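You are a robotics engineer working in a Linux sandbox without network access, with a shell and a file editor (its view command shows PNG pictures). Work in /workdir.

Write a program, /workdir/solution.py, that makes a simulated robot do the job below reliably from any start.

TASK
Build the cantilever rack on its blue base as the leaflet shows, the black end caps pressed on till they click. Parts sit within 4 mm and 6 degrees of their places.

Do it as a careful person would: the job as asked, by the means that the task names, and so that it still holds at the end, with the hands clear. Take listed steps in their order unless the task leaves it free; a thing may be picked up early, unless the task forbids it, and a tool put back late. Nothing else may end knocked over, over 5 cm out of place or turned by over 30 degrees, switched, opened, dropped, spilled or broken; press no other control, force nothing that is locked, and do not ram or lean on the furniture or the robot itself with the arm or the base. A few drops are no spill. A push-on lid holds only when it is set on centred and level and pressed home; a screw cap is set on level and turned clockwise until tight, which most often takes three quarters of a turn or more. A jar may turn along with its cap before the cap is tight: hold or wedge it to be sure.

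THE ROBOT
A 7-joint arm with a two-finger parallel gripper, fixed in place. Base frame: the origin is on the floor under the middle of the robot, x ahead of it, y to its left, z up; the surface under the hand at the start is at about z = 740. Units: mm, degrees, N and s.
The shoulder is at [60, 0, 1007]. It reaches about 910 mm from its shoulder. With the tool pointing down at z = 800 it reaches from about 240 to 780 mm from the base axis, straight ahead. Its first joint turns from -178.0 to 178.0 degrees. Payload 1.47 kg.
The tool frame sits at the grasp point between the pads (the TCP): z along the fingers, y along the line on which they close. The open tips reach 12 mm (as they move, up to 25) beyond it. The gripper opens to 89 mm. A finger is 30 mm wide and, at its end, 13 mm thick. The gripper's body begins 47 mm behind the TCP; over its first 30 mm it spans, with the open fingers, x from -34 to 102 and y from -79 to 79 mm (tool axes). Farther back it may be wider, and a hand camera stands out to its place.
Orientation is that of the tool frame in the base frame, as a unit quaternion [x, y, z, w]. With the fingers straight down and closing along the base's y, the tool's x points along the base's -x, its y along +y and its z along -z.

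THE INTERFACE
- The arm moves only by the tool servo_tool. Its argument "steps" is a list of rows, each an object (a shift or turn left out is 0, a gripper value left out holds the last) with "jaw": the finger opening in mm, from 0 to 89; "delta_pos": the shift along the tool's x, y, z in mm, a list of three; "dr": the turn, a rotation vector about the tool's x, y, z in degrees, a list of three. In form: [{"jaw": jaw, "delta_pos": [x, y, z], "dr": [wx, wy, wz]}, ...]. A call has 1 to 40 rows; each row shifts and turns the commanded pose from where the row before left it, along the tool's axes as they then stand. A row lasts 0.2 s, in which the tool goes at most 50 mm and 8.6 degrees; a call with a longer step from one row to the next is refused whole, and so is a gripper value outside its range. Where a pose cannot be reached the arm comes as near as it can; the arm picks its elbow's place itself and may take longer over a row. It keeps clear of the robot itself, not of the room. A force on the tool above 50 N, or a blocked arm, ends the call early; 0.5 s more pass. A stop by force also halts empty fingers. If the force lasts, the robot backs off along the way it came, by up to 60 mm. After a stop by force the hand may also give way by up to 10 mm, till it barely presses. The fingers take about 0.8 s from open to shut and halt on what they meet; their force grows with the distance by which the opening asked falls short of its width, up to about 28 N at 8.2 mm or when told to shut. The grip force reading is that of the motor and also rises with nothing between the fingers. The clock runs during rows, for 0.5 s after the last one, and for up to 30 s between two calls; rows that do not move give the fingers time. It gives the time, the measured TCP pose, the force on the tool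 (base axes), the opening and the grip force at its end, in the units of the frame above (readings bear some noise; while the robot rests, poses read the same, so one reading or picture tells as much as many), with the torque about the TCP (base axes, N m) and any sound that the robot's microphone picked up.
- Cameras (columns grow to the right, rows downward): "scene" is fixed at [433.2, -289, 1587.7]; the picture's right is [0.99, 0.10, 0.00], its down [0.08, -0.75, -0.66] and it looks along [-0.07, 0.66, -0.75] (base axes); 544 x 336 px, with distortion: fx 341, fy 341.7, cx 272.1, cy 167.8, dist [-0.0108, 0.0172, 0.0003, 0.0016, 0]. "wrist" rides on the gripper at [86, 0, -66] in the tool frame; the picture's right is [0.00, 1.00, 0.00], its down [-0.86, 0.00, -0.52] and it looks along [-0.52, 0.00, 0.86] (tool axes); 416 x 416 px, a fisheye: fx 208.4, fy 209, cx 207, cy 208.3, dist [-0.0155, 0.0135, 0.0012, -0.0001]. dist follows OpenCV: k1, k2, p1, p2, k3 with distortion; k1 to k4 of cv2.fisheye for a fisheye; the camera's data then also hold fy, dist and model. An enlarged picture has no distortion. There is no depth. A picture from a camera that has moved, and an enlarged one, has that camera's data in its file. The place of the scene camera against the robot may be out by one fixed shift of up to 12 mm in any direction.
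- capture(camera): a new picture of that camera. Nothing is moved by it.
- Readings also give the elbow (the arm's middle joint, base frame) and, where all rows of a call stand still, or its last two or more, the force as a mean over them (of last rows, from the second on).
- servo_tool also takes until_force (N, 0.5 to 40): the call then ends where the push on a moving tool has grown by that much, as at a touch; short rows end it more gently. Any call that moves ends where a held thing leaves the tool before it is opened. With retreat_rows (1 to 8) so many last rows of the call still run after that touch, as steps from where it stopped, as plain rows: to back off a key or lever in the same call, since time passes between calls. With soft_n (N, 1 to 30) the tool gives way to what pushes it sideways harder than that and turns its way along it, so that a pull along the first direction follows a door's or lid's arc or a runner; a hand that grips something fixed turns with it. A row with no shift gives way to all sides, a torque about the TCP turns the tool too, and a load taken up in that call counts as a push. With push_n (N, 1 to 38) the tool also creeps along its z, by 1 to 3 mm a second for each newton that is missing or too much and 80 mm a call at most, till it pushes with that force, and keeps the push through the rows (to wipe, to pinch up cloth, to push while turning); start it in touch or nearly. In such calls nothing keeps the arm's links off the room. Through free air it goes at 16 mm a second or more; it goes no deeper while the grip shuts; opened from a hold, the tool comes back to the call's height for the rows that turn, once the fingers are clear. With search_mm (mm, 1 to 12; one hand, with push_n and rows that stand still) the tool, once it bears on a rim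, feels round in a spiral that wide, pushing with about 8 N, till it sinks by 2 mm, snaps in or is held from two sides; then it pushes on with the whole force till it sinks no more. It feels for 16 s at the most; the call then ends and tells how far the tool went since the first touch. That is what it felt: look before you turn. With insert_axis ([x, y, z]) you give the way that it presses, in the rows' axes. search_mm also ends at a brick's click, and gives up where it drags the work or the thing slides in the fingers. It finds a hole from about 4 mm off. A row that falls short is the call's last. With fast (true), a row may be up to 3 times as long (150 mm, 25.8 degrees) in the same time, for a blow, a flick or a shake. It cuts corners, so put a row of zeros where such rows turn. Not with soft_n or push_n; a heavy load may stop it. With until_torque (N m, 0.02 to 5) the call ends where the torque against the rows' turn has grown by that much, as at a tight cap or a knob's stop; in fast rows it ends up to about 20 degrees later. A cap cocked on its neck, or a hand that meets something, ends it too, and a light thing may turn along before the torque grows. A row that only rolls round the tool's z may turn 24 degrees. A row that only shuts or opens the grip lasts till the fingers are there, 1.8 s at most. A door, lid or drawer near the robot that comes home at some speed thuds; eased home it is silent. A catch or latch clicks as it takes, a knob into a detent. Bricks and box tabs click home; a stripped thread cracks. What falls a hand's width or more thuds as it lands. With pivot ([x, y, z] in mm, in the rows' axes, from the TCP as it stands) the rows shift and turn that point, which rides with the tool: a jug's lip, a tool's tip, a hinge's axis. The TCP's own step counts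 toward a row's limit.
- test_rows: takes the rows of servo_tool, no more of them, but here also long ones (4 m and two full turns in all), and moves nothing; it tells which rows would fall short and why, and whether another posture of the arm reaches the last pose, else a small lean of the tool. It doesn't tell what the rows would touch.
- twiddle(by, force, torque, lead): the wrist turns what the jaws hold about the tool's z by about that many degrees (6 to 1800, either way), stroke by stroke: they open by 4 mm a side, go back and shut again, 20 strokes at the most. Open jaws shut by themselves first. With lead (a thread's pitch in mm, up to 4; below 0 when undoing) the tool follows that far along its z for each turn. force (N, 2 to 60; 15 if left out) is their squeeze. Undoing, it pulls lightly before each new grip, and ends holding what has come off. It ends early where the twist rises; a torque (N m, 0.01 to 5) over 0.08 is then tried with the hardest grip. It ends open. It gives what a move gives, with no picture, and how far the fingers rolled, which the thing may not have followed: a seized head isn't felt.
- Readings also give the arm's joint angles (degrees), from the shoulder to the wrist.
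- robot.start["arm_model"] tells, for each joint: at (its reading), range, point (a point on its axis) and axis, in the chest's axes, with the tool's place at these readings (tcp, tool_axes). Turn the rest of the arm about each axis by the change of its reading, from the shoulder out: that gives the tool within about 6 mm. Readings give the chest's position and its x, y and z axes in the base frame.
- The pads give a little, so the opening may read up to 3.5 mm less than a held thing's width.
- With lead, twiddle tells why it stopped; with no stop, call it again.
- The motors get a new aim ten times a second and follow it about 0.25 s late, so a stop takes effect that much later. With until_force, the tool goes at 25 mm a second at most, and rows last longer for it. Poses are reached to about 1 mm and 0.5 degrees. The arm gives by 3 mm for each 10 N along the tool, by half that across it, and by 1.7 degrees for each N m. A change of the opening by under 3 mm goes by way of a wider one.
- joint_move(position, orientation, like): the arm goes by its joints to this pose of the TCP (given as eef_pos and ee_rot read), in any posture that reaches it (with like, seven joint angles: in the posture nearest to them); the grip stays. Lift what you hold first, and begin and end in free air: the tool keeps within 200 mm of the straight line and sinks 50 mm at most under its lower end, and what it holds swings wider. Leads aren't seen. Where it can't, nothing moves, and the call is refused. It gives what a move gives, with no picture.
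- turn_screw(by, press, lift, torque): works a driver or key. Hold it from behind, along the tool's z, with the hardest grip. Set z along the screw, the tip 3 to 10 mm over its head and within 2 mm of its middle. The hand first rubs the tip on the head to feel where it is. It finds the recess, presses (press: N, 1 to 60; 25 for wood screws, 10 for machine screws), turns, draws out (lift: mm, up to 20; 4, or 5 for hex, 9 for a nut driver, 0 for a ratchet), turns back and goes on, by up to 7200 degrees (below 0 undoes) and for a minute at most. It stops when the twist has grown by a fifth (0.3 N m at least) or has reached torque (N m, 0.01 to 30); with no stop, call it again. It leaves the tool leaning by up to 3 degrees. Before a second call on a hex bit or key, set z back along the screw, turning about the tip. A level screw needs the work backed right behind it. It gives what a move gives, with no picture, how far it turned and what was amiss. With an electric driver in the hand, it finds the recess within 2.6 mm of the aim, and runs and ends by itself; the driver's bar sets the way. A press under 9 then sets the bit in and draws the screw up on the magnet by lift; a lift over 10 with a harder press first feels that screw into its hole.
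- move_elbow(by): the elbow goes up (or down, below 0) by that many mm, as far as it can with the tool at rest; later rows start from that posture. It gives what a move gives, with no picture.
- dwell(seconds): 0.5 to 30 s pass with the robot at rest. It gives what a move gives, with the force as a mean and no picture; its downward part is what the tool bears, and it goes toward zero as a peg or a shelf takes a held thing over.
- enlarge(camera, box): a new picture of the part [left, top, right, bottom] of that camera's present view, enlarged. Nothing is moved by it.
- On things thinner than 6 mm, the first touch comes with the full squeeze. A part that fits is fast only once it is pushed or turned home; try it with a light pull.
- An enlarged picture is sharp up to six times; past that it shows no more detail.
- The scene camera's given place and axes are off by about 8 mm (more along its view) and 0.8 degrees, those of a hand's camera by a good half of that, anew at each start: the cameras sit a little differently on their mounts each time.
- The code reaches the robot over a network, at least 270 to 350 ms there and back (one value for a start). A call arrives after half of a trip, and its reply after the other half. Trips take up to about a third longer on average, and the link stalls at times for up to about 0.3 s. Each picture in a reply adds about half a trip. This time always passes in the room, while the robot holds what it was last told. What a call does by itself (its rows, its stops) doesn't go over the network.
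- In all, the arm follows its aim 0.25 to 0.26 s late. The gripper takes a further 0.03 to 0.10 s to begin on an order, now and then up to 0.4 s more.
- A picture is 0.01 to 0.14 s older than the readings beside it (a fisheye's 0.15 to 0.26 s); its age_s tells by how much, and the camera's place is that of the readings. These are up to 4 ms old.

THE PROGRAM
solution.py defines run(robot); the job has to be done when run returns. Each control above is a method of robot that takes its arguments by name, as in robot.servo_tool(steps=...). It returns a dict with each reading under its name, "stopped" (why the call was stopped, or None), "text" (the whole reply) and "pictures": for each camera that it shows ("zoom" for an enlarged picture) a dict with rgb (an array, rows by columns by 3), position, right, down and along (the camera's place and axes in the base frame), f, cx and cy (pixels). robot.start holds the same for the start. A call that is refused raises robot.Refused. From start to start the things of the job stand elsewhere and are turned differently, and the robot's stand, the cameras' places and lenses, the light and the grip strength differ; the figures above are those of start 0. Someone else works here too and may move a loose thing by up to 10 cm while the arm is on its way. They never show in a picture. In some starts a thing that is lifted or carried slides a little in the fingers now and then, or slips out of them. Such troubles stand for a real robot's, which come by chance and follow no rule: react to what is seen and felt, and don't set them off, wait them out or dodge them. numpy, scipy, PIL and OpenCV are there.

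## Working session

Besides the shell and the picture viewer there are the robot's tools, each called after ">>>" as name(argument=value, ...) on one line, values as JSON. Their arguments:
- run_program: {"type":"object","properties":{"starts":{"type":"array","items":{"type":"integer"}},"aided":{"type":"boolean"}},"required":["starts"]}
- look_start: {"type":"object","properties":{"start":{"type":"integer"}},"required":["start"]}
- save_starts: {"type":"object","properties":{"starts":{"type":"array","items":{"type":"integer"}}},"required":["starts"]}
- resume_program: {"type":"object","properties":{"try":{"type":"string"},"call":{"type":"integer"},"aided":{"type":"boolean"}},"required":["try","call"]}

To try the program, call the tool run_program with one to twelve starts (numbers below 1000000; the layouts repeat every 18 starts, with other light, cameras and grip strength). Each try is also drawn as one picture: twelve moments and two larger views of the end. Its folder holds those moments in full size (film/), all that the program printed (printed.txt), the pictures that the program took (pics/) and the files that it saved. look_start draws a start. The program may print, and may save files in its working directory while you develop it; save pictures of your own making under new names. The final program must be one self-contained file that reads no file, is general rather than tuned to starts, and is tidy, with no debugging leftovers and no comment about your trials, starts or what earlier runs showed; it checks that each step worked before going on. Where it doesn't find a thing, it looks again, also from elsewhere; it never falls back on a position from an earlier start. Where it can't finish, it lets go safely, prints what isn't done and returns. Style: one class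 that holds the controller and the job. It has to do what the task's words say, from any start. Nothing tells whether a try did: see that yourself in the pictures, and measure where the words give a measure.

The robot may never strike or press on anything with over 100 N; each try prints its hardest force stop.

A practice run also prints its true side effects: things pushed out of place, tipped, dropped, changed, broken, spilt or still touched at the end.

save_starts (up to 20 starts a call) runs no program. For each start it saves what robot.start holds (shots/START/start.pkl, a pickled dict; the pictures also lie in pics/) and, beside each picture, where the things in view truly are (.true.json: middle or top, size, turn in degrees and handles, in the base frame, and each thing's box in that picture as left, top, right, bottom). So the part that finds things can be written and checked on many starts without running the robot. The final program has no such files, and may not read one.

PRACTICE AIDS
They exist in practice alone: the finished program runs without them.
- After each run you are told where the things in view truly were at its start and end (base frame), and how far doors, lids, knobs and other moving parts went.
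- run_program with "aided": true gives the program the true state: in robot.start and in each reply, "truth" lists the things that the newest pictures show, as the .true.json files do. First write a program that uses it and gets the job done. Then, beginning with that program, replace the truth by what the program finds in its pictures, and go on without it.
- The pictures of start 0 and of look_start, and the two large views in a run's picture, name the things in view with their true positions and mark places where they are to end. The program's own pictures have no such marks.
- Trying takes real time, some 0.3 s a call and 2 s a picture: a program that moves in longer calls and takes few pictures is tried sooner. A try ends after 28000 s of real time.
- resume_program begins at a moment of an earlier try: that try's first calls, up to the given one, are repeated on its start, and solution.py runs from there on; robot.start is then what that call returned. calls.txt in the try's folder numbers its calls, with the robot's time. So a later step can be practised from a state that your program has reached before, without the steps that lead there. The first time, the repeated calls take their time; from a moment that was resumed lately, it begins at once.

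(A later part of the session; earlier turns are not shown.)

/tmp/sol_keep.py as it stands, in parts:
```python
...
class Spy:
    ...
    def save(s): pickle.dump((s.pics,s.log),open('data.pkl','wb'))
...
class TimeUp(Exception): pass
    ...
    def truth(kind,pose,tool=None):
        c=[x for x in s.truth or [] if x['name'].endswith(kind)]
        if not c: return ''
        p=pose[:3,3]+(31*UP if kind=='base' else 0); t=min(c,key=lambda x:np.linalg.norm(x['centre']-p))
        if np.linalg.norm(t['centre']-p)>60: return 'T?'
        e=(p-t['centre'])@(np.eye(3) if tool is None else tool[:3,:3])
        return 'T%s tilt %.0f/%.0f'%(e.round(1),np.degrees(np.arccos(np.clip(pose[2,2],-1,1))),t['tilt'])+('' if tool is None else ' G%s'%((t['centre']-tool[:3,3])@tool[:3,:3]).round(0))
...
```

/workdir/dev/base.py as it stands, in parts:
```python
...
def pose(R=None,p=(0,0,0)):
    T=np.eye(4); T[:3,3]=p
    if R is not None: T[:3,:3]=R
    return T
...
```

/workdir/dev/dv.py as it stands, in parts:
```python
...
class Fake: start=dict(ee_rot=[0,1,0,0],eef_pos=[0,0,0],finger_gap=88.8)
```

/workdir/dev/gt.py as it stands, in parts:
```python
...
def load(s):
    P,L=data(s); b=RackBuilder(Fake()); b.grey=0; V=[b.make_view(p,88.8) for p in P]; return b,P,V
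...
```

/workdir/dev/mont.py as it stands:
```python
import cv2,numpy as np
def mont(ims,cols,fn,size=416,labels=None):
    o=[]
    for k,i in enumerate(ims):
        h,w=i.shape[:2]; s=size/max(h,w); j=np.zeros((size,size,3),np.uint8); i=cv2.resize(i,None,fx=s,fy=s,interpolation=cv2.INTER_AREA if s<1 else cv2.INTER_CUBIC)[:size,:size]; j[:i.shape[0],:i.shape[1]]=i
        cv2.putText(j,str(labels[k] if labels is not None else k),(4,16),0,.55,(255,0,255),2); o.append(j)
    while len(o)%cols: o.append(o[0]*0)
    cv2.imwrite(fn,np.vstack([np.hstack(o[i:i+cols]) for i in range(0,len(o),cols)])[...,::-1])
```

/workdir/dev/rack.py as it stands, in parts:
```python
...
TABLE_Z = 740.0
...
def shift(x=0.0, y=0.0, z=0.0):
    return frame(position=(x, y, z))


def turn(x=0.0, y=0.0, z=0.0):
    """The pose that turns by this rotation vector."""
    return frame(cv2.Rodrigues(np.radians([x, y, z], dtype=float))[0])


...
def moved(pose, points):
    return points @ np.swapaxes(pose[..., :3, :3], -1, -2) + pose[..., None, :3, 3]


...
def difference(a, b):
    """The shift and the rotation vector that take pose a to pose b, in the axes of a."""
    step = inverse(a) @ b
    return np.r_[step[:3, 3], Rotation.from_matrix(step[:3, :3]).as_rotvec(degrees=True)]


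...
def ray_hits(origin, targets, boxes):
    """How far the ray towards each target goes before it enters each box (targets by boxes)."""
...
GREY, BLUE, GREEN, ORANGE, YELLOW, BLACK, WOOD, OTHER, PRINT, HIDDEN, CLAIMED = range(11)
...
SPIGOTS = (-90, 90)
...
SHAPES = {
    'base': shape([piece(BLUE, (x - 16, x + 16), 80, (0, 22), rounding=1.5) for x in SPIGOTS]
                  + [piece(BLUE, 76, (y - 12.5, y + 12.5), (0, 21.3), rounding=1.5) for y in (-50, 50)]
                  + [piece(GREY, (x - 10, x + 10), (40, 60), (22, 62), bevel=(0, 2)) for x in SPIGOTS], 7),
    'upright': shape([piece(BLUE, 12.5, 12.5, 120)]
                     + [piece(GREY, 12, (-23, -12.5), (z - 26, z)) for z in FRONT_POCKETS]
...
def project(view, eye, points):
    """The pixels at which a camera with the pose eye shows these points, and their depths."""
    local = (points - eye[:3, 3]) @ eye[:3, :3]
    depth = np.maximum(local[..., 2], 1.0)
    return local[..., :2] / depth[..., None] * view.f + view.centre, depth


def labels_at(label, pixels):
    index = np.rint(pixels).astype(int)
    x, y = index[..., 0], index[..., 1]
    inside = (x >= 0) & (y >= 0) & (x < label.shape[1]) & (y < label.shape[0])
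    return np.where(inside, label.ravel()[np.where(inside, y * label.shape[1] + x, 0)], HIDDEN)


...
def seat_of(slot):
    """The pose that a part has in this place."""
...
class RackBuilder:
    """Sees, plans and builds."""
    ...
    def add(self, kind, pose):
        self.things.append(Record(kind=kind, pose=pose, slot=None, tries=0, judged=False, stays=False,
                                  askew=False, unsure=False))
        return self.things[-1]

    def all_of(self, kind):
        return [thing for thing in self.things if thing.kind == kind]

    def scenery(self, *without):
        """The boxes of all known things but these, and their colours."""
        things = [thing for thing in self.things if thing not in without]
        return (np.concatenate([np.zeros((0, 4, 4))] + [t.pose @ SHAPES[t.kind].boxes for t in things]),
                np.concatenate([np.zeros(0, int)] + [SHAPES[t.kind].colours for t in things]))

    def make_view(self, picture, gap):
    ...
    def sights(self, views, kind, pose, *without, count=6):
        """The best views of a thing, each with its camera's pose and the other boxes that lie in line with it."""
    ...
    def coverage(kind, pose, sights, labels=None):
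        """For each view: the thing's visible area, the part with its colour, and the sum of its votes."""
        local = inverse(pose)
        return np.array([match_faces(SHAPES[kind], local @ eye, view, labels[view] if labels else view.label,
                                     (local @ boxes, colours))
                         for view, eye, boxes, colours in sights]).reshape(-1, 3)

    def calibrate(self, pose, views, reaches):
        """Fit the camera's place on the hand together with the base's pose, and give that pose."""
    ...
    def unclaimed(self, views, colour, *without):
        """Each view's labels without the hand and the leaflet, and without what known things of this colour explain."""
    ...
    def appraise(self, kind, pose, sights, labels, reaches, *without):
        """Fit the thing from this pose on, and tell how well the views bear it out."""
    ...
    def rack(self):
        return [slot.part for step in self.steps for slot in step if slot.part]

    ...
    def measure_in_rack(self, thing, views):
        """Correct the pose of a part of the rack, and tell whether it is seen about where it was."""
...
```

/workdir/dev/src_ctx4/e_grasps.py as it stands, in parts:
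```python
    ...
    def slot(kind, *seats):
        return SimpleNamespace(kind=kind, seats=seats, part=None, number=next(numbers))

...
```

View /tmp/a.png

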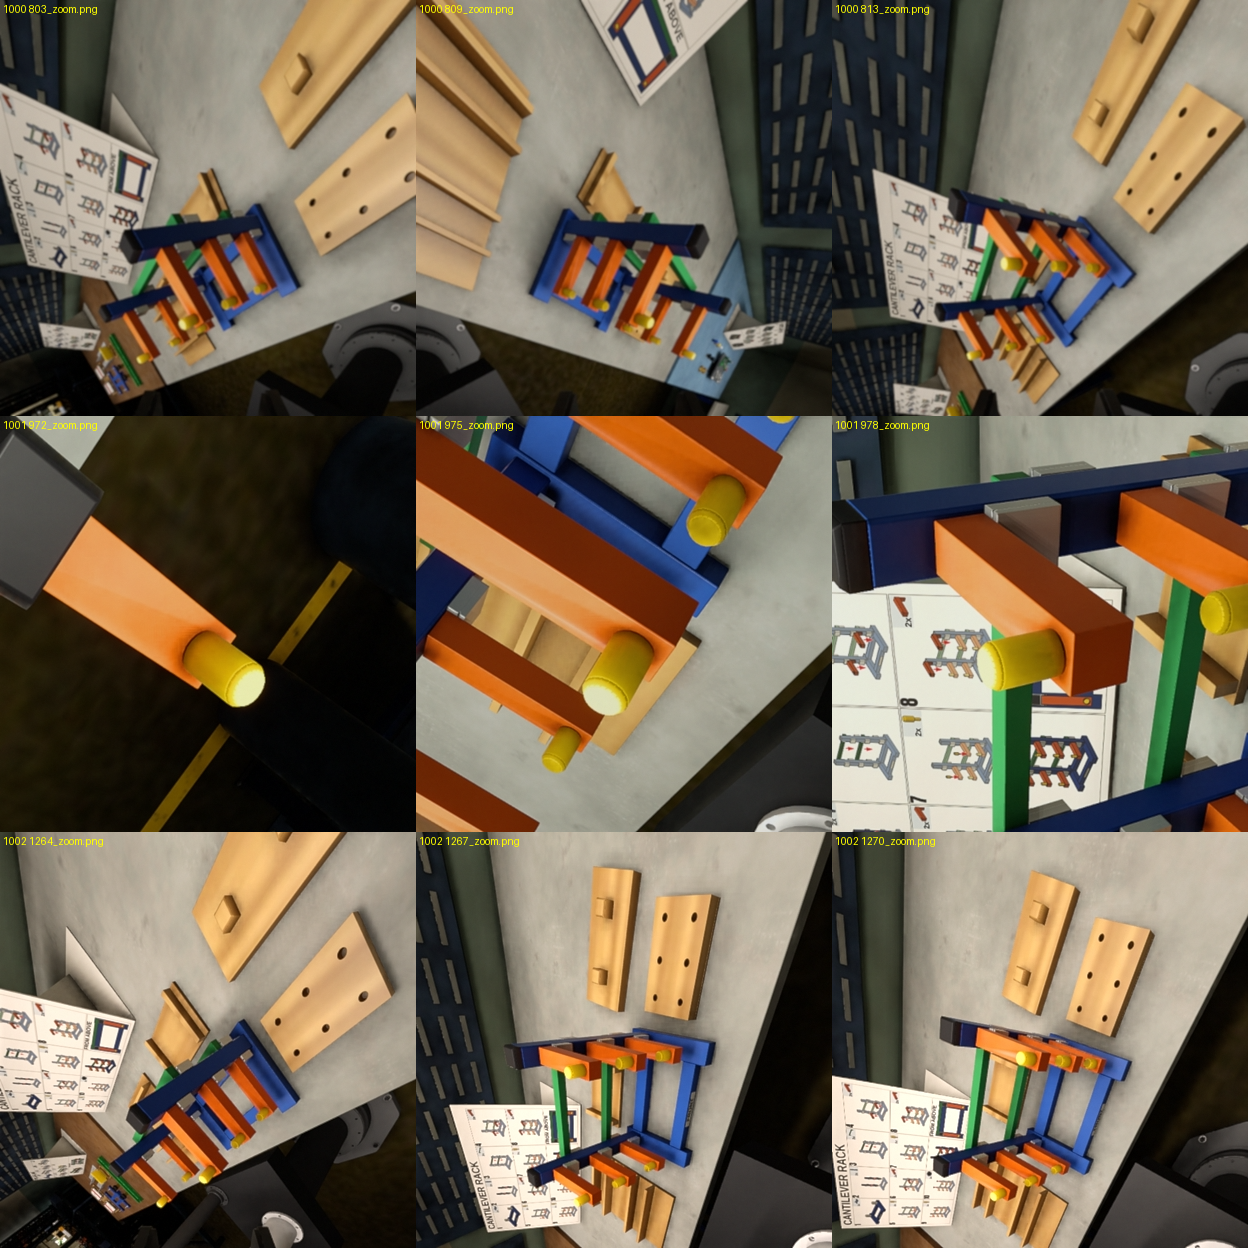

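```bash
cd /workdir/dev; sed -n 1,12p rp.py | cut -c1-260; sed -n 1,60p src/f_class.py; grep -n "def seat_of" -A8 src/*.py; grep -n "def rack_play" -A8 src/*.py; grep -n "^SPINES" -A10 src/*.py; grep -n "def leaflet_steps\|def steps" -A22 src/e_grasps.py; sed -n 88,125p src/e_grasps.py; grep -n "class Fake" -A6 gt.py
```

```text
from dv import *
import os
class Run:
    def __init__(s,name):
        s.dir=glob.glob(f'/workdir/runs/{name}*')[-1]; s.P,s.L=pickle.load(open(s.dir+'/data.pkl','rb'))
    def at(s,call):
        f=[x for x in sorted(glob.glob(s.dir+'/snap/*.pkl')) if int(x[-8:-4])<=call][-1]
        b=RackBuilder(Fake()); b.__dict__.update(pickle.load(open(f,'rb'))); b.heading=azimuth(b.table.top[:3,3]); return b
    def views(s,b,a,c): return [b.make_view(p,p['gap']) for p in s.P if a<=p['call']<=c]
    def rgb(s,call): return min(s.P,key=lambda p:abs(p['call']-call))['rgb']
    def truth(s,call): return next(l['truth'] for l in s.L[call-1::-1] if l.get('truth'))
def dbg(): rack.DEBUG=print


class Stuck(Exception):
    """A move didn't work out; the job goes on from what is known then."""


class RackBuilder:
    """Sees, plans and builds."""

    def __init__(self, robot):
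        self.robot = robot
        self.reading = robot.start
        self.tool = frame(Rotation.from_quat(self.reading['ee_rot']).as_matrix(), self.reading['eef_pos'])
        self.bias = np.zeros(3)     # of the tool's readings against those of its camera
        self.resting = False
        self.heard = ''
        self.mount = CAMERA
        self.greys = []
        self.table = None
        self.heading = azimuth(self.tool[:3, 3])        # in which the table lies
        self.things = []
        self.doubts = []            # spots at which things may not be as they are known
        self.shaken = False         # whether the rack may have been moved
        self.vetted = False         # whether the rack has been looked over since a part was last taken
        self.reserved = np.array([box(1200, 1200, (TABLE_Z, 1005))])
        self.held = None
        self.grip = None            # the held part's pose in the tool's frame
        self.firm_grip = None       # that pose as it was when the part was taken or last slid
        self.width = 0.0
        self.foreseen = []          # the stations on which the plan counted when the held part was taken
        self.errands = []           # parts to be set aside
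        self.parked = []            # spots at which parts have been set down
        self.rejected = []          # spots at which a close look didn't bear out a part
        self.uneven = []            # spaces in which a part couldn't be set down
        self.barred = []            # postures to which the arm didn't get
        self.surveys = self.pushes = self.shoves = 0
        self.unfound = 0            # how many parts the last look over the whole table left missing
        self.failed = {kind: [] for kind in PARTS}      # the grasps tried since a part of that kind last went home
        self.steps = leaflet_steps()
        self.random = np.random.default_rng(0)
src/e_grasps.py:105:def seat_of(slot):
src/e_grasps.py-106-    """The pose that a part has in this place."""
src/e_grasps.py-107-    poses = [(bearer.part.pose if bearer.part else seat_of(bearer)) @ seat for bearer, seat in slot.seats]
src/e_grasps.py-108-    if len(poses) == 1:
src/e_grasps.py-109-        return poses[0]
src/e_grasps.py-110-    mouths = [moved(pose, np.array([[x, -4.5, 0]]))[0] for pose, x in zip(poses, SPIGOTS)]
src/e_grasps.py-111-    along = unit(mouths[1] - mouths[0])
src/e_grasps.py-112-    back = unit(np.cross(poses[0][:3, 2] + poses[1][:3, 2], along))
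src/e_grasps.py-113-    return frame(np.array([along, back, np.cross(along, back)]).T, np.mean(mouths, axis=0)) @ shift(y=4.5)
src/e_grasps.py:122:def rack_play(kind):
src/e_grasps.py-123-    """How firmly a part of the rack is held to its known pose: it can rock a little about its foot."""
src/e_grasps.py-124-    if kind == 'base':
src/e_grasps.py-125-        return firmness((2, 2, 0.2, 0.05, 0.05, 1))
src/e_grasps.py-126-    return firmness((0.4, 0.4, 0.4, 0.4, 0.4, 0.4), shift(*TIPS[kind]))
src/e_grasps.py-127-
src/e_grasps.py-128-
src/e_grasps.py-129-def way_in(kind, seat):
src/e_grasps.py-130-    """The shifts from its seat by which a part stands in the free air, at the mouth of its place, and home."""
src/d_vision.py:287:SPINES = {'upright': (np.eye(4), (0, 80, 85, 90), ROLLS),
src/d_vision.py-288-          'tie': (shift(z=13) @ turn(y=90), (0, 70, 78, 84, 90), ROLLS),
src/d_vision.py-289-          'arm': (shift(z=13) @ turn(x=90), (0, 45, 60, 74, 82, 90), ROLLS),
src/d_vision.py-290-          'pin': (shift(z=8), (0, 90), ROLLS[::4]),
src/d_vision.py-291-          'cap': (shift(z=1), (0,), ROLLS[::4] + [roll @ turn(x=90) for roll in ROLLS[:4]])}
src/d_vision.py-292-CELL = 6.0      # the pitch of the grid over the table
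src/d_vision.py-293-DEBUG = lambda *a: None
src/d_vision.py-294-LOG = print
src/d_vision.py-295-TRUTH = SHOW = lambda *a: ""
src/d_vision.py-296-LASTD = [0]
src/d_vision.py-297-FLAT = firmness((30, 30, 0.3, 0.1, 0.1, 15))
92:def leaflet_steps():
93-    """The places in the rack, step by step. Each is given by its poses in the frames of what bears it."""
94-    base = empty_slot('base')
95-    posts = [empty_slot('upright', (base, shift(x, 50, 142))) for x in SPIGOTS]
96-    steps = [[base], posts]
97-    for z in BACK_POCKETS:
98-        steps += [[empty_slot('tie', *[(post, shift(-x, 20.5, z - 5.5)) for post, x in zip(posts, SPIGOTS)])]]
99-    for z in FRONT_POCKETS:
100-        arms = [empty_slot('arm', (post, shift(0, -62, z - 3))) for post in posts]
101-        steps += [arms, [empty_slot('pin', (arm, shift(0, -39, 26))) for arm in arms]]
102-    return steps + [[empty_slot('cap', (post, shift(z=122.5))) for post in posts]]
103-
104-
105-def seat_of(slot):
106-    """The pose that a part has in this place."""
107-    poses = [(bearer.part.pose if bearer.part else seat_of(bearer)) @ seat for bearer, seat in slot.seats]
108-    if len(poses) == 1:
109-        return poses[0]
110-    mouths = [moved(pose, np.array([[x, -4.5, 0]]))[0] for pose, x in zip(poses, SPIGOTS)]
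111-    along = unit(mouths[1] - mouths[0])
112-    back = unit(np.cross(poses[0][:3, 2] + poses[1][:3, 2], along))
113-    return frame(np.array([along, back, np.cross(along, back)]).T, np.mean(mouths, axis=0)) @ shift(y=4.5)
114-
def empty_slot(kind, *seats):
    return Record(kind=kind, seats=seats, part=None, misses=0)


def leaflet_steps():
    """The places in the rack, step by step. Each is given by its poses in the frames of what bears it."""
    base = empty_slot('base')
    posts = [empty_slot('upright', (base, shift(x, 50, 142))) for x in SPIGOTS]
    steps = [[base], posts]
    for z in BACK_POCKETS:
        steps += [[empty_slot('tie', *[(post, shift(-x, 20.5, z - 5.5)) for post, x in zip(posts, SPIGOTS)])]]
    for z in FRONT_POCKETS:
        arms = [empty_slot('arm', (post, shift(0, -62, z - 3))) for post in posts]
        steps += [arms, [empty_slot('pin', (arm, shift(0, -39, 26))) for arm in arms]]
    return steps + [[empty_slot('cap', (post, shift(z=122.5))) for post in posts]]


def seat_of(slot):
    """The pose that a part has in this place."""
    poses = [(bearer.part.pose if bearer.part else seat_of(bearer)) @ seat for bearer, seat in slot.seats]
    if len(poses) == 1:
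        return poses[0]
    mouths = [moved(pose, np.array([[x, -4.5, 0]]))[0] for pose, x in zip(poses, SPIGOTS)]
    along = unit(mouths[1] - mouths[0])
    back = unit(np.cross(poses[0][:3, 2] + poses[1][:3, 2], along))
    return frame(np.array([along, back, np.cross(along, back)]).T, np.mean(mouths, axis=0)) @ shift(y=4.5)


def misfit(slot, pose):
    """How far a part at this pose is off its seat at the most, however it is turned where that makes no difference."""
    points = SHAPES[slot.kind].corners * ((0, 0, 1) if slot.kind in SYMMETRIES else 1)
    return np.linalg.norm(moved(pose - seat_of(slot), points), axis=1).max()


def rack_play(kind):
    """How firmly a part of the rack is held to its known pose: it can rock a little about its foot."""
    if kind == 'base':
        return firmness((2, 2, 0.2, 0.05, 0.05, 1))
```

```bash
cd /workdir/dev; export OMP_NUM_THREADS=1 OPENBLAS_NUM_THREADS=1; cat > chk.py <<'EOF'
from dv import *
import json, glob, sys
from PIL import Image
rack.LOG=lambda *a:0
END={1000:(403,304,-45),1001:(350,-270,-90),1002:(199,375,2.6),1003:(203,395,10),1004:(332,305,-44.4),1005:(350,-270,-90),1006:(163,414,-1.7),
     1007:(447,177,-93),1008:(266,375,-46.6),1009:(369,302,-40),1010:(332,375,-45),1011:(135,453,-3.4)}
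def pics(s):
    fs=sorted(glob.glob(glob.glob(f'/workdir/runs/*_start{s}')[-1]+'/pics/*_zoom.png'),key=lambda f:int(f.split('/')[-1].split('_')[0]))
    out=[]
    for f in fs:
        p=json.load(open(f[:-3]+'json')); p['rgb']=np.array(Image.open(f).convert('RGB')); p['n']=int(f.split('/')[-1].split('_')[0]); out.append(p)
    return out
def setup(s,end):
    b=RackBuilder(Fake()); P=pics(s)
    V=[b.make_view(p,30) for p in P]
    x,y,a=end; base=b.add('base',shift(x,y,TABLE_Z)@turn(z=a)); base.slot=b.steps[0][0]; base.slot.part=base
    return b,P,V,base
def check(s):
    b,P,V,base=setup(s,END[s])
    for st in b.steps[1:]:
        for sl in st:
            t=b.add(sl.kind,seat_of(sl)); t.slot=sl; sl.part=t
    late=V[-40:]
    base.pose=b.calibrate(base.pose,late,(8,6,4,3,2,2))
    for t in b.things[1:]: t.pose=seat_of(t.slot)
    for t in b.all_of('upright'): b.measure_in_rack(t,V[-12:])
    o=[f'{s} base {base.pose[:2,3].round()}']
    final=[k for k in range(len(P)-1,0,-1)]
    for t in b.all_of('cap'):
        seat=seat_of(t.slot); n=N.get(s,5); sights=b.sights(V[-n:],'cap',seat,t); labels=b.unclaimed(V[-n:],BLACK,t)
        fits=[b.appraise('cap',seat@shift(z=r),sights,labels,(4,3,2),t) for r in (0,3,6)]
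        f=max(fits,key=lambda f:f.score); o.append('cap off %s share %.2f'%(difference(seat,f.pose)[:3].round(1),f.share))
    half=V[len(V)//2:]
    for t in b.all_of('tie'):
        seat=seat_of(t.slot); sights=b.sights(half,'tie',seat,t,count=14); labels=b.unclaimed([x[0] for x in sights],GREEN,t)
        f=b.appraise('tie',seat,sights,labels,(8,5,3,2),t); o.append('tie z%.0f off %s share %.2f'%(seat[2,3],difference(seat,f.pose)[:3].round(1),f.share))
    print(' | '.join(o),flush=True)
N={1001:7}
if __name__=='__main__':
    from multiprocessing import Pool
    with Pool(4) as p: p.map(check,list(map(int,sys.argv[1:])),1)
EOF
time timeout 200 python3 chk.py 1000 1001 1002 1003 1004 1005 1007 1008 1009 1010 1011 2>&1 | tail -20
```

```text
1000 base [402. 305.] | cap off [-0.1  0.4 -0.4] share 0.65 | cap off [-0.1  1.  -0.4] share 0.59 | tie z817 off [-0.2 -0.1 -0.5] share 0.83 | tie z917 off [ 0.   2.9 -0.7] share 0.76
1004 base [332. 304.] | cap off [ 0.1  0.  -0.3] share 0.76 | cap off [ 1.1  0.4 -0.3] share 0.83 | tie z817 off [-0.3 -0.6 -0.5] share 0.95 | tie z917 off [ 0.1  0.3 -0.3] share 0.79
1001 base [ 350. -270.] | cap off [-0.3  0.3  0.4] share 0.72 | cap off [-0.4 -0.3  0.4] share 0.72 | tie z817 off [-0.2 -0.   0.3] share 0.86 | tie z917 off [0.2 0.1 0.2] share 0.90
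1002 base [199. 374.] | cap off [-0.1  0.2 -0.3] share 0.67 | cap off [ 0.3  0.4 -0.9] share 0.66 | tie z817 off [-0.2 -0.9  0.3] share 0.89 | tie z917 off [-0.6 -0.7  0.2] share 0.84
1003 base [204. 396.] | cap off [-1.7  0.2 -0.3] share 0.70 | cap off [ 0.1 -0.1  0.3] share 0.70 | tie z817 off [-0.1 -0.2  0.6] share 0.89 | tie z917 off [-0.5  0.5 -0.1] share 0.87
1009 base [370. 302.] | cap off [0.4 0.  0.3] share 0.76 | cap off [0.1 0.1 1. ] share 0.38 | tie z817 off [ 0.9 -0.8  0.1] share 0.90 | tie z917 off [0.1 0.3 0.2] share 0.91
1008 base [267. 376.] | cap off [-2.6 -0.7  0.4] share 0.50 | cap off [0.7 0.7 1. ] share 0.55 | tie z817 off [ 0.7 -0.5 -1.1] share 0.55 | tie z917 off [-0.7 -1.2 -0.8] share 0.86
1007 base [448. 178.] | cap off [-0.5 -1.   0.8] share 0.74 | cap off [-0.2  0.4  0.1] share 0.61 | tie z817 off [-0.  -1.  -0.2] share 0.86 | tie z917 off [-0.1  0.8 -0.4] share 0.93
1005 base [ 350. -269.] | cap off [0.1 0.3 1. ] share 0.33 | cap off [-0.8  0.3  3.8] share 0.31 | tie z817 off [ 0.   0.5 -1.1] share 0.91 | tie z917 off [-0.7  1.7  0.2] share 0.50
1010 base [332. 375.] | cap off [-0.8  0.  -0.6] share 0.72 | cap off [-0.8  0.2 -0.3] share 0.61 | tie z817 off [-0.2  0.9 -0.4] share 0.91 | tie z917 off [-0.1 -0.2  0.1] share 0.81
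1011 base [135. 453.] | cap off [ 1.1  0.2 -1.4] share 0.65 | cap off [-1.   2.3 -0.9] share 0.62 | tie z817 off [ 0.1  2.3 -2.1] share 0.70 | tie z917 off [-0.7  1.3 -1. ] share 0.78
real	0m53.054s
user	1m36.546s
sys	0m3.093s
```

View /tmp/b.png

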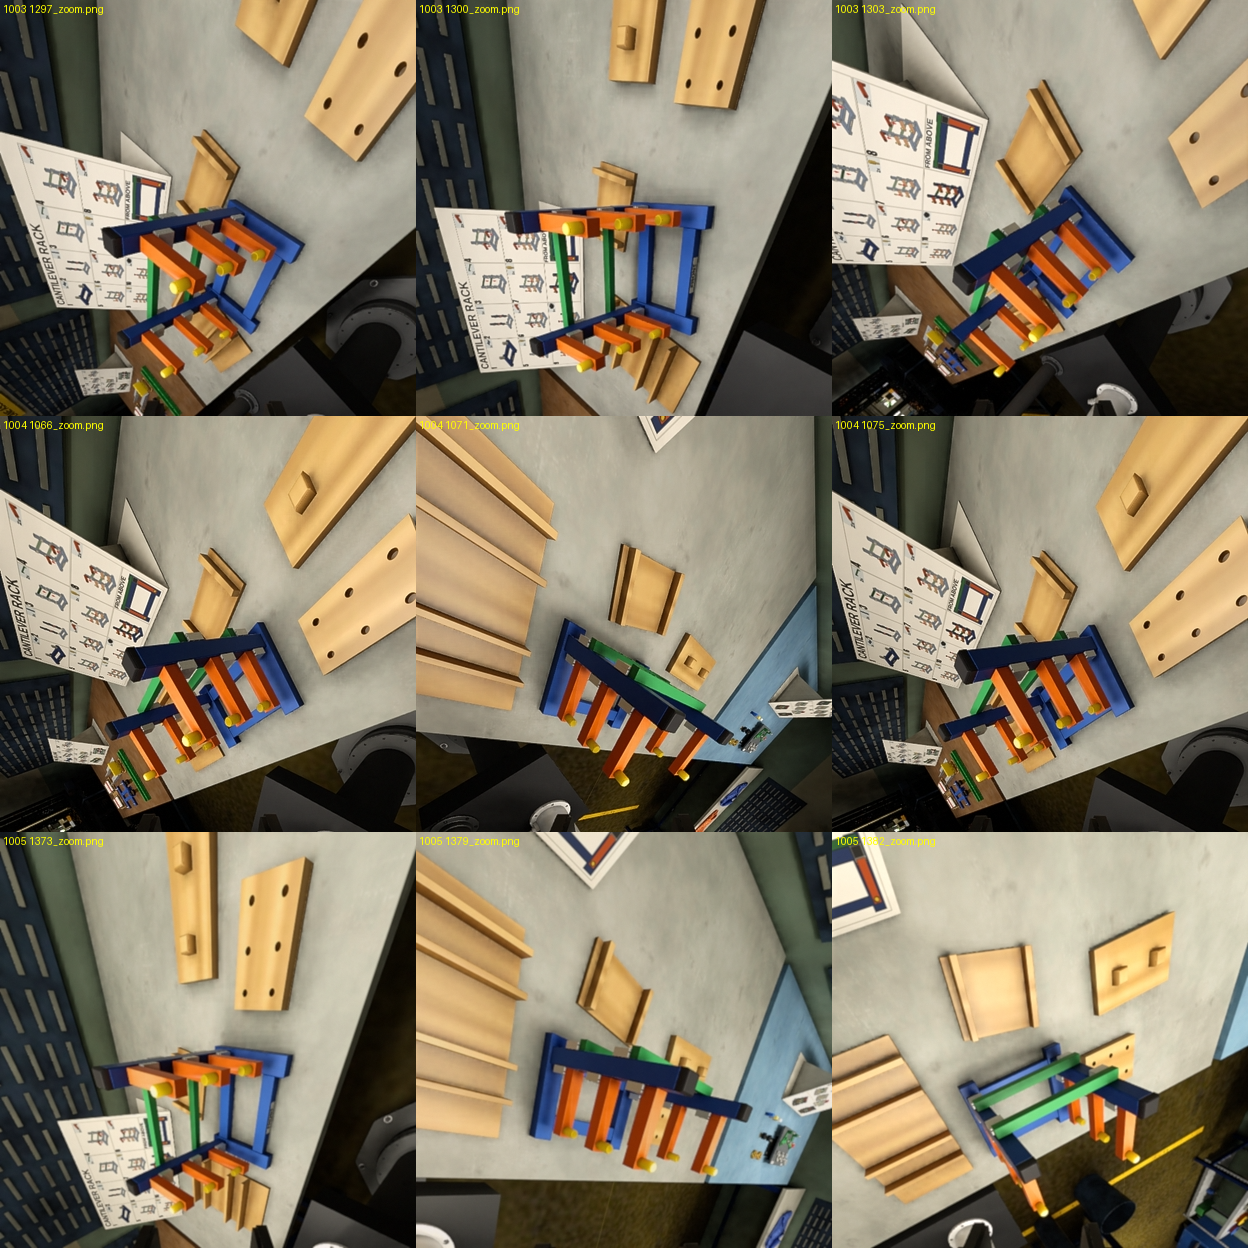

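```bash
cd /workdir/dev; export OMP_NUM_THREADS=1 OPENBLAS_NUM_THREADS=1; cat > /tmp/c2.py <<'EOF'
import sys; sys.path.insert(0,'/workdir/dev')
from chk import *
import chk
def when(a):
    s,start=a
    b,P,V,base=setup(s,END[s]); endp=base.pose; startp=shift(start[0],start[1],TABLE_Z)@turn(z=start[2]); b.things=[]
    o=[]
    for p,v in list(zip(P,V))[:110]:
        r=[]
        for pose in (startp,endp):
            sg=b.sights([v],'base',pose)
            if not sg: r.append(None); continue
            ar,ri,_=b.coverage('base',pose,sg)[0]
            r.append(round(ri/ar,2) if ar>0.1*SHAPES['base'].area.sum() else None)
        if r[0] is not None and r[1] is not None: o.append('%d:%s%s'%(p['n'],'S' if r[0]>r[1] else 'E','?'*int(abs(r[0]-r[1])<0.1)))
    print(s,' '.join(o),flush=True)
def rev(_):
    from rp import Run
    r=Run('045_start631'); T=r.truth(len(r.L))
    print([ (t) for t in T if 'base' in str(t) or 'tie' in str(t)][:3],flush=True)
if __name__=='__main__':
    from multiprocessing import Pool
    with Pool(3) as p:
        x=p.map_async(when,[(1003,(277,412,-1)),(1009,(398,310,-41))],1); y=p.map_async(rev,[0]); x.get(); y.get()
EOF
timeout 100 python3 /tmp/c2.py 2>&1 | cut -c1-900
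python3 - <<'EOF'
import glob,json,numpy as np
from PIL import Image, ImageDraw
W=Image.new('RGB',(416*4,416*3))
for r,(s,tops) in enumerate([(1005,[(399,-180),(399,-360)]),(1008,[(240,474),(364,343)]),(1009,[(469,282),(331,397)])]):
    fs=sorted(glob.glob(f'/workdir/runs/046_start{s}/pics/*_zoom.png'),key=lambda f:int(f.split('/')[-1].split('_')[0]))[-5:]
    for c,t in enumerate(tops):
        cand=[]
        for f in fs:
            p=json.load(open(f[:-3]+'json')); d=np.array([*t,1004.5])-p['position']; z=d@p['along']; u=p['cx']+p['f']*(d@p['right'])/z; v=p['cy']+p['f']*(d@p['down'])/z
            if 10<u<406 and 10<v<406: cand.append((p['f']/z*np.hypot(*d[:2])/np.linalg.norm(d),f,u,v,p['f']/z))
        for k,(m,f,u,v,sc) in enumerate(sorted(cand,reverse=True)[:2]):
            h=38*sc; im=Image.open(f).convert('RGB').transform((416,416),Image.EXTENT,(u-h,v-h,u+h,v+h),Image.BICUBIC)
            im=Image.fromarray((255*(np.array(im)/255)**0.6).astype(np.uint8)); ImageDraw.Draw(im).text((3,3),f'{s} cap{c} '+f.split('/')[-1],fill=(255,255,0)); W.paste(im,(416*(2*c+k),416*r))
W.resize((1248,936)).save('/tmp/e.png')
EOF
```

```text
[{'name': 'blue rack base', 'centre': [398.0, 310.0, 771.0], 'size': [212.0, 160.0, 62.0], 'yaw': -41.0, 'tilt': 0, 'foot_top_z': [740.0, 802.0]}, {'name': 'green back tie', 'centre': [445.0, 364.0, 917.0], 'size': [200.0, 15.0, 41.0], 'yaw': 140.0, 'tilt': 3, 'foot_top_z': [896.0, 938.0]}]
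1009 8:S 12:S 15:S 24:S 43:S 47:S 51:S 67:S 71:S 74:S 78:S 82:S 85:S 101:S 105:S 108:S 126:S 134:S 145:S 152:S 186:S 191:S 194:S 197:S 207:E 216:E 224:E 232:E 236:E 274:E 299:E 305:E 309:E 316:E 325:E 351:E 358:E 385:E 392:E 398:E 409:E 421:E 426:E 432:E 458:E 461:E 467:E 495:E
1003 7:S 11:S 15:S 53:S 57:S 60:S 75:S 79:S 82:S 101:S 130:S 141:S 148:S 214:S 221:S 248:S 257:S 276:S 319:S 328:S? 385:E 389:E 396:E 399:E 402:E 405:E 408:E 411:E 468:E 475:E 509:E 515:E 530:E 533:E 537:E
```

View /tmp/e.png

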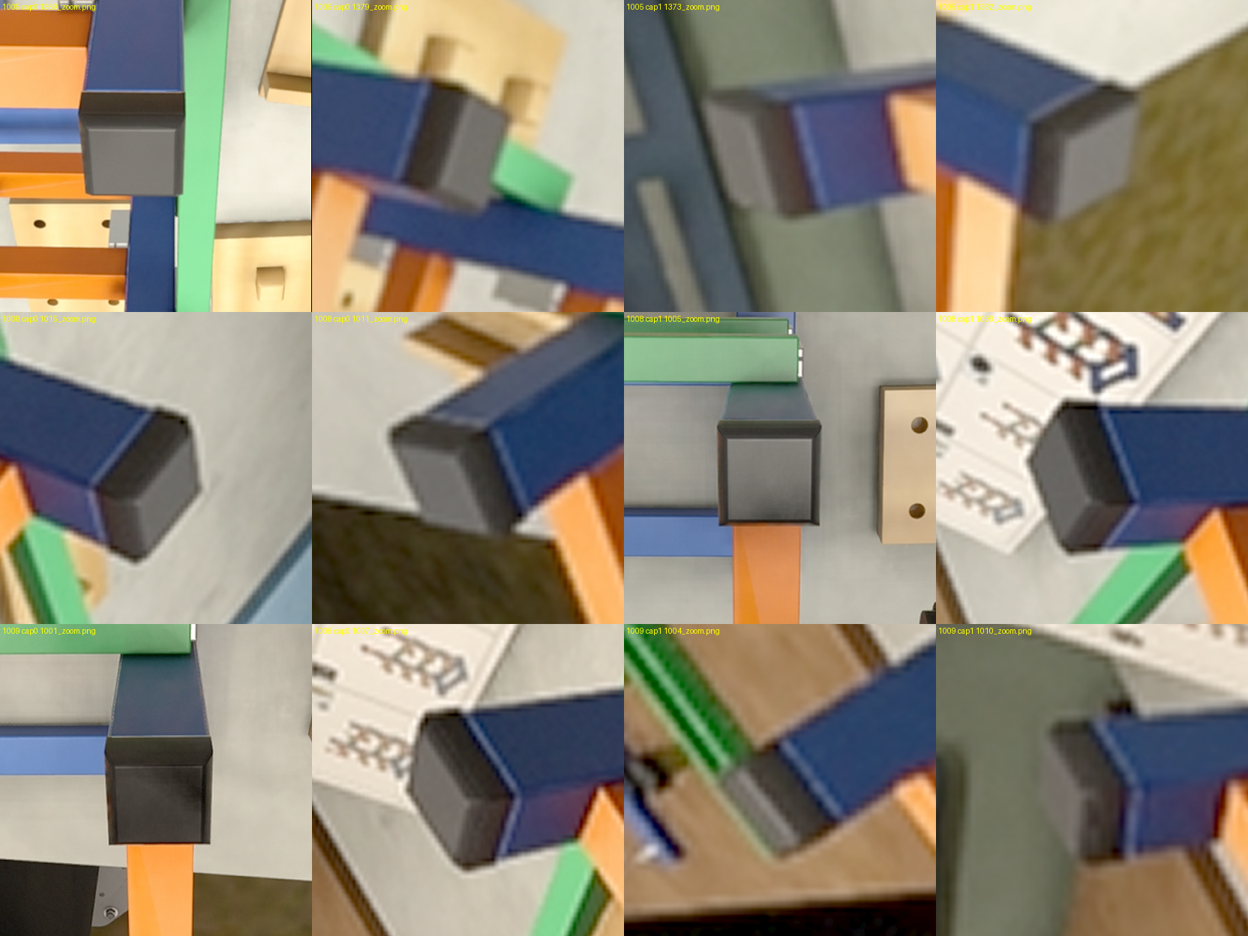

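```bash
cd /workdir/dev; export OMP_NUM_THREADS=1 OPENBLAS_NUM_THREADS=1; cat > /tmp/c3.py <<'EOF'
import sys; sys.path.insert(0,'/workdir/dev')
from chk import *
END[631]=(398,310,-41)
def hooks(s):
    b,P,V,base=setup(s,END[s])
    for st in b.steps[1:]:
        for sl in st:
            t=b.add(sl.kind,seat_of(sl)); t.slot=sl; sl.part=t
    late=V[int(len(V)*0.55):]
    base.pose=b.calibrate(base.pose,V[-40:],(8,6,4,3,2,2))
    for t in b.things[1:]: t.pose=seat_of(t.slot)
    solid=b.scenery()[0]; o=[str(s)]
    for t in b.all_of('tie'):
        pts=np.array([[x+dx,8.5,z] for x in SPIGOTS for dx in (-5,0,5) for z in (-15,-10,-5)]+[[x+np.sign(x)*8.5,y,z] for x in SPIGOTS for y in (5,6.5) for z in (-15,-10,-5)])
        pts=moved(t.pose,pts); g=n=nv=0
        for v in late:
            eye=v.tool@b.mount; px,d=project(v,eye,pts); lab=labels_at(v.label,px)
            dist=np.linalg.norm(pts-eye[:3,3],axis=1)
            hit=ray_hits(eye[:3,3],pts,np.concatenate([solid,v.hand]))
            behind=ray_hits(eye[:3,3],pts,np.concatenate([u.pose@SHAPES['tie'].boxes[:1] for u in b.all_of('tie')]))
            ok=(lab!=HIDDEN)&(hit.min(1)>dist-0.5)&np.isinf(behind).all(1)&(d>0)
            g+=(lab[ok]==GREEN).sum(); n+=ok.sum(); nv+=ok.any()
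        o.append('z%.0f green %d of %d (%d views)'%(t.pose[2,3],g,n,nv))
    print(' | '.join(o),flush=True)
if __name__=='__main__':
    from multiprocessing import Pool
    with Pool(4) as p: p.map(hooks,[631,1000,1001,1002,1003,1004,1005,1007,1008,1009,1010,1011],1)
EOF
time timeout 150 python3 /tmp/c3.py 2>&1 | tail -14
python3 - <<'EOF'
import glob,json,numpy as np
from PIL import Image, ImageDraw
W=Image.new('RGB',(250*5,250*5)); k=0
for s,a,c in [(1009,186,216),(1003,319,389)]:
    fs=sorted(glob.glob(f'/workdir/runs/046_start{s}/pics/*_zoom.png'),key=lambda f:int(f.split('/')[-1].split('_')[0]))
    for f in fs:
        n=int(f.split('/')[-1].split('_')[0])
        if a<=n<=c and k<25:
            p=json.load(open(f[:-3]+'json')); im=Image.open(f).convert('RGB').resize((250,250)); ImageDraw.Draw(im).text((3,3),f'{s} {n} {np.round(p["position"]).astype(int)}',fill=(255,0,255)); W.paste(im,(250*(k%5),250*(k//5))); k+=1
W.save('/tmp/f.png')
EOF
```

```text
1000 | z817 green 0 of 40 (7 views) | z917 green 1 of 52 (10 views)
1001 | z817 green 0 of 160 (10 views) | z917 green 0 of 109 (6 views)
1003 | z817 green 0 of 94 (12 views) | z917 green 0 of 35 (7 views)
1002 | z817 green 0 of 252 (17 views) | z917 green 2 of 237 (20 views)
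1007 | z817 green 0 of 183 (17 views) | z917 green 0 of 140 (13 views)
1004 | z817 green 0 of 59 (8 views) | z917 green 0 of 73 (9 views)
631 | z817 green 10 of 1243 (81 views) | z917 green 354 of 828 (54 views)
1005 | z817 green 0 of 285 (16 views) | z917 green 0 of 183 (13 views)
1011 | z817 green 0 of 55 (5 views) | z917 green 0 of 16 (3 views)
1009 | z817 green 0 of 101 (16 views) | z917 green 3 of 80 (13 views)
1008 | z817 green 0 of 208 (19 views) | z917 green 0 of 257 (22 views)
1010 | z817 green 0 of 56 (11 views) | z917 green 0 of 60 (10 views)
real	0m57.197s
user	1m48.728s
sys	0m2.258s
```

View /tmp/f.png

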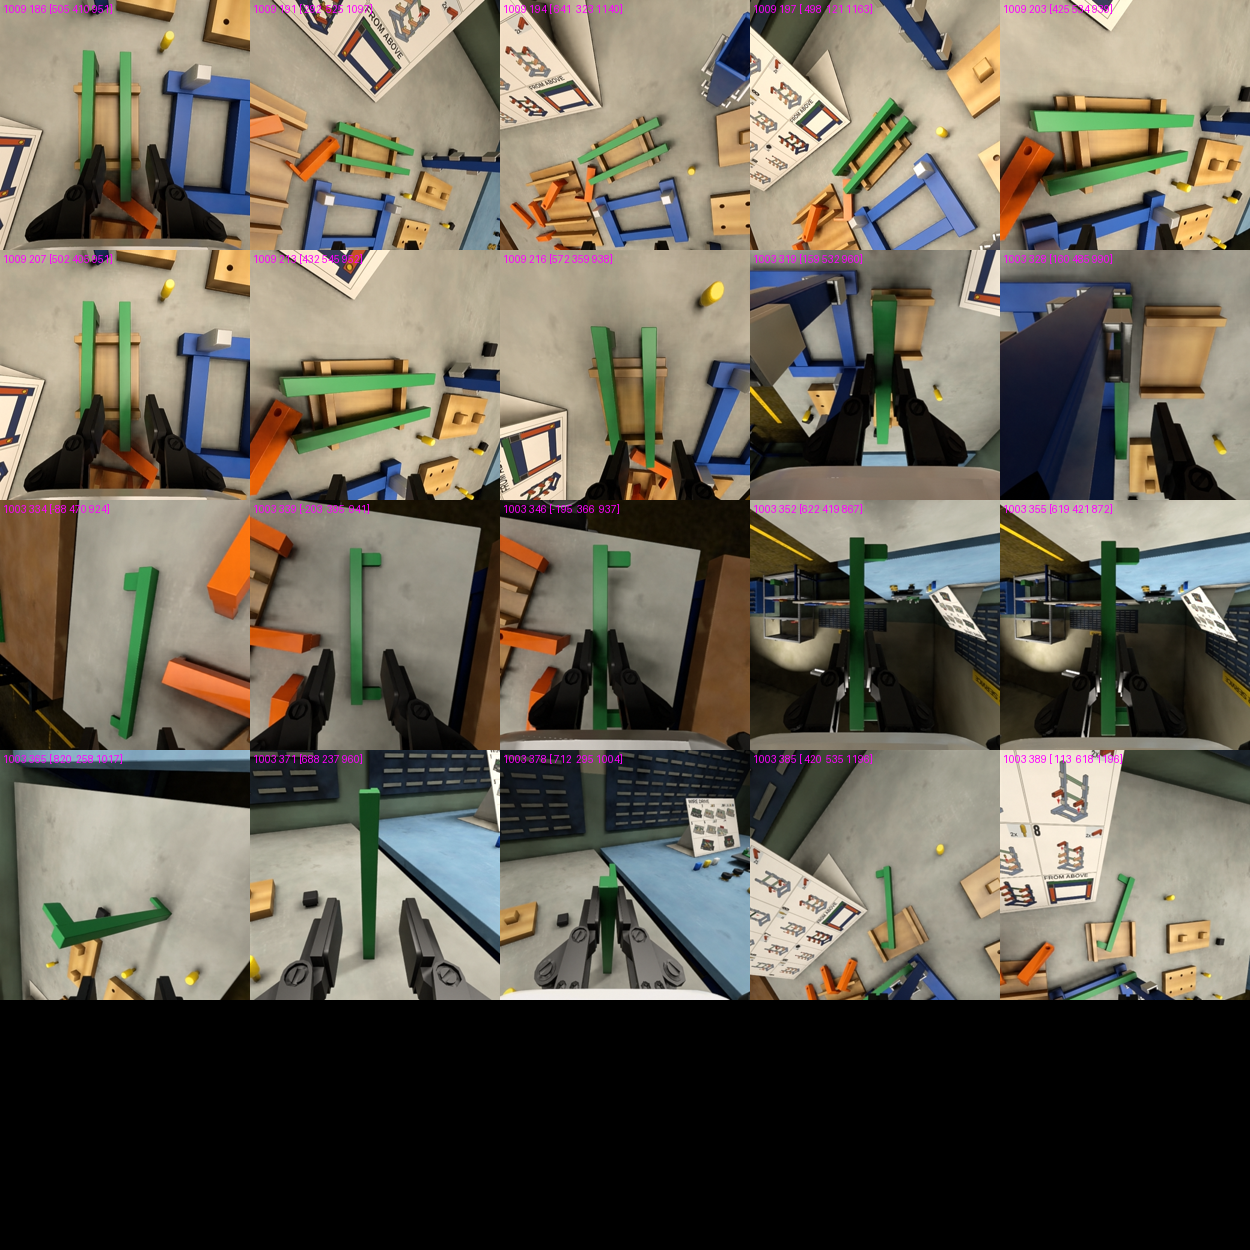

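```bash
cd /workdir/dev; export OMP_NUM_THREADS=1 OPENBLAS_NUM_THREADS=1; cat > /tmp/c4.py <<'EOF'
import sys; sys.path.insert(0,'/workdir/dev')
from chk import *
from PIL import ImageDraw
def calls(s):
    L=[l.split() for l in open(f'/workdir/runs/046_start{s}/calls.txt')]
    return L,[int(l[0]) for l in L if l[3]=='enlarge']
L,E=calls(1003); P=pics(1003)
m={p['n']:c for p,c in zip(P,E)}
print(len(P),len(E),{n:m[n] for n in (328,334,371,378,385)})
print(' ; '.join(' '.join(l) for l in L[m[371]-1:m[385]]))
b,P,V,base=setup(1006,END[1006]); L,E=calls(1006)
pt=np.array([[202,533,756.]])+np.array([[0,0,0],[3,0,2],[-3,0,2],[0,6,2],[0,-6,2]])
o=[];first=None
for k,(p,v) in enumerate(zip(P,V)):
    px,d=project(v,v.tool@b.mount,pt); lab=labels_at(v.label,px)
    if (lab!=HIDDEN).all() and (d>0).all():
        c='Y' if (lab==YELLOW).sum()>1 else 'w' if (lab==WOOD).sum()>3 else '.'
        o.append('%d%s'%(k,c))
print(' '.join(o)); print([ (k,L[E[k]-1][1]) for k in range(0,len(E),25)])
EOF
timeout 100 python3 /tmp/c4.py; ls /workdir/runs/046_start1003/film /workdir/runs/046_start1006/film | tr '\n' ' '
```

```text
236 236 {328: 286, 334: 292, 371: 326, 378: 333, 385: 340}
326 613.6 s enlarge ; 327 617.6 s servo_tool ; 328 619.0 s servo_tool ; 329 620.5 s servo_tool ; 330 622.8 s servo_tool ; 331 625.2 s servo_tool ; 332 626.6 s dwell ; 333 627.0 s enlarge ; 334 633.2 s joint_move ; 335 635.3 s joint_move ; 336 637.3 s joint_move ; 337 639.2 s joint_move ; 338 641.1 s joint_move ; 339 642.4 s dwell ; 340 642.8 s enlarge
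0w 1w 2w 4w 9w 10. 11. 15w 16w 17w 18. 19. 20w 33. 34. 35w 36w 42w 52. 53w 54w 69w 70. 75w 76w 77. 78. 79. 84. 85w 90w 91w 92w 93. 94w 95w 96. 97. 98w 102. 103w 109. 110w 111w 115w 116w 130w 131w 145. 146. 155w 156. 157. 168w 169. 170. 175w 185w 189Y 190Y 191. 197Y 198Y 199Y 200Y 201Y 202Y 203Y 204Y 205Y 206Y 207Y 208Y 209Y 210. 215w 218Y 219Y 220Y 221Y 222. 226Y 227Y 228Y 230Y 231Y 240Y 241Y 242Y 243Y 244Y 245. 246Y 250. 252w 253Y 254Y 255Y 256. 257Y 258Y 262Y 263Y 264Y 266Y 276Y 277Y 278Y 279Y 280Y 281Y 282Y 283Y 284. 289w 292Y 293w 294Y 295Y 296. 300Y 301Y 302Y 304Y 305Y 314Y 315Y 316Y 317Y 318Y 319Y 320Y 321Y 322Y 323Y 324Y 325Y 326Y 327Y 328. 329Y 333. 335w 336Y 337Y 338Y 339. 340Y 341Y 345Y 346Y 347Y 349Y 359Y 360Y 361Y 362Y 363Y 364Y 365. 370w 373Y 374Y 375Y 376Y 377. 381Y 382Y 383Y 385Y 386Y 396Y 397Y 398Y 399Y 400Y 401Y 402. 407Y 410Y 411Y 412Y 413Y 414. 418Y 419Y 420Y 421Y 423Y 433Y 434Y 435Y 436Y 437Y 438Y
[(0, '6.2'), (25, '122.3'), (50, '370.1'), (75, '664.1'), (100, '975.7'), (125, '1232.1'), (150, '1524.8'), (175, '1800.3'), (200, '2041.2'), (225, '2165.2'), (250, '2331.7'), (275, '2460.5'), (300, '2592.6'), (325, '2779.2'), (350, '2895.1'), (375, '3053.6'), (400, '3232.8'), (425, '3355.2')]
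/workdir/runs/046_start1003/film: 00_0s.png 01_48s.png 02_112s.png 03_191s.png 04_335s.png 05_520s.png 06_804s.png 07_993s.png 08_1224s.png 09_1506s.png 10_1952s.png 11_2315s.png  /workdir/runs/046_start1006/film: 00_0s.png 01_72s.png 02_165s.png 03_348s.png 04_670s.png 05_924s.png 06_1139s.png 07_1556s.png 08_2127s.png 09_2617s.png 10_3054s.png 11_3473s.png 
```

```bash
cd /workdir; cp solution.py dev/final_046.py; cmp solution.py runs/046_start1003/solution.py && echo same; cat > solution.py <<'EOF'
def run(robot):
    print(robot.start['text'][:900])
EOF
cd dev; python3 - <<'EOF'
import glob,json,numpy as np
from PIL import Image, ImageDraw
W=Image.new('RGB',(250*5,250*3))
fs=sorted(glob.glob(f'/workdir/runs/046_start1006/pics/*_zoom.png'),key=lambda f:int(f.split('/')[-1].split('_')[0]))
for k,i in enumerate(range(178,193)):
    f=fs[i]; p=json.load(open(f[:-3]+'json')); im=Image.open(f).convert('RGB').resize((250,250)); ImageDraw.Draw(im).text((3,3),f'{i} {np.round(p["position"]).astype(int)}',fill=(255,0,255)); W.paste(im,(250*(k%5),250*(k//5)))
W.save('/tmp/g.png')
EOF
```

```text
same
```

>>> resume_program(try="046_start1003", call=333)

```text
start 1003: the program ran to its end; ended at 608 s after 0 calls; force stops 0; side effects: none; picture: runs/047_start1003/film.png
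truly, at the start (base frame, mm): blue rack base middle [277.0, 412.0, 771.0], turned -1.0 degrees; blue upright middle [557.0, 466.0, 860.0], turned 159.0 degrees; blue upright middle [665.0, 439.0, 860.0], turned -164.0 degrees; orange arm middle [-104.0, 425.0, 755.0], turned 92.0 degrees; yellow stop pin middle [678.0, 288.0, 759.0], turned 169.0 degrees; orange arm middle [-52.0, 311.0, 759.0], turned 107.0 degrees; yellow stop pin middle [447.0, 661.0, 759.0], turned -71.0 degrees; orange arm middle [59.0, 310.0, 755.0], turned 78.0 degrees; yellow stop pin middle [309.0, 294.0, 759.0], turned 41.0 degrees; orange arm middle [12.0, 548.0, 762.0], turned -161.0 degrees; yellow stop pin middle [532.0, 313.0, 759.0], turned -90.0 degrees; orange arm middle [-129.0, 527.0, 750.0], turned 174.0 degrees; yellow stop pin middle [609.0, 394.0, 759.0], turned -126.0 degrees; orange arm middle [102.0, 533.0, 762.0], turned 140.0 degrees; yellow stop pin middle [366.0, 288.0, 759.0], turned -92.0 degrees; green back tie middle [271.0, 534.0, 762.0], turned -1.0 degrees
truly, at the end (base frame, mm): blue rack base middle [277.0, 412.0, 771.0], turned -1.0 degrees; blue upright middle [188.0, 464.0, 882.0], turned -1.0 degrees; blue upright middle [368.0, 460.0, 882.0], turned -1.0 degrees; orange arm middle [-104.0, 425.0, 755.0], turned 92.0 degrees; orange arm middle [-52.0, 311.0, 759.0], turned 106.0 degrees; yellow stop pin middle [447.0, 661.0, 759.0], turned -71.0 degrees; orange arm middle [59.0, 310.0, 755.0], turned 78.0 degrees; yellow stop pin middle [309.0, 294.0, 759.0], turned 41.0 degrees; orange arm middle [12.0, 548.0, 762.0], turned -161.0 degrees; orange arm middle [-129.0, 527.0, 750.0], turned 174.0 degrees; yellow stop pin middle [609.0, 394.0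, 759.0], turned -126.0 degrees; orange arm middle [102.0, 533.0, 762.0], turned 140.0 degrees; yellow stop pin middle [366.0, 288.0, 759.0], turned -92.0 degrees; green back tie middle [854.0, 327.0, 747.0], turned 177.0 degrees; green back tie middle [-256.0, 355.0, 747.0], turned 96.0 degrees; black end cap middle [683.0, 503.0, 750.0], turned 82.0 degrees
0.93 times; it has an f, cx and cy of its own
```

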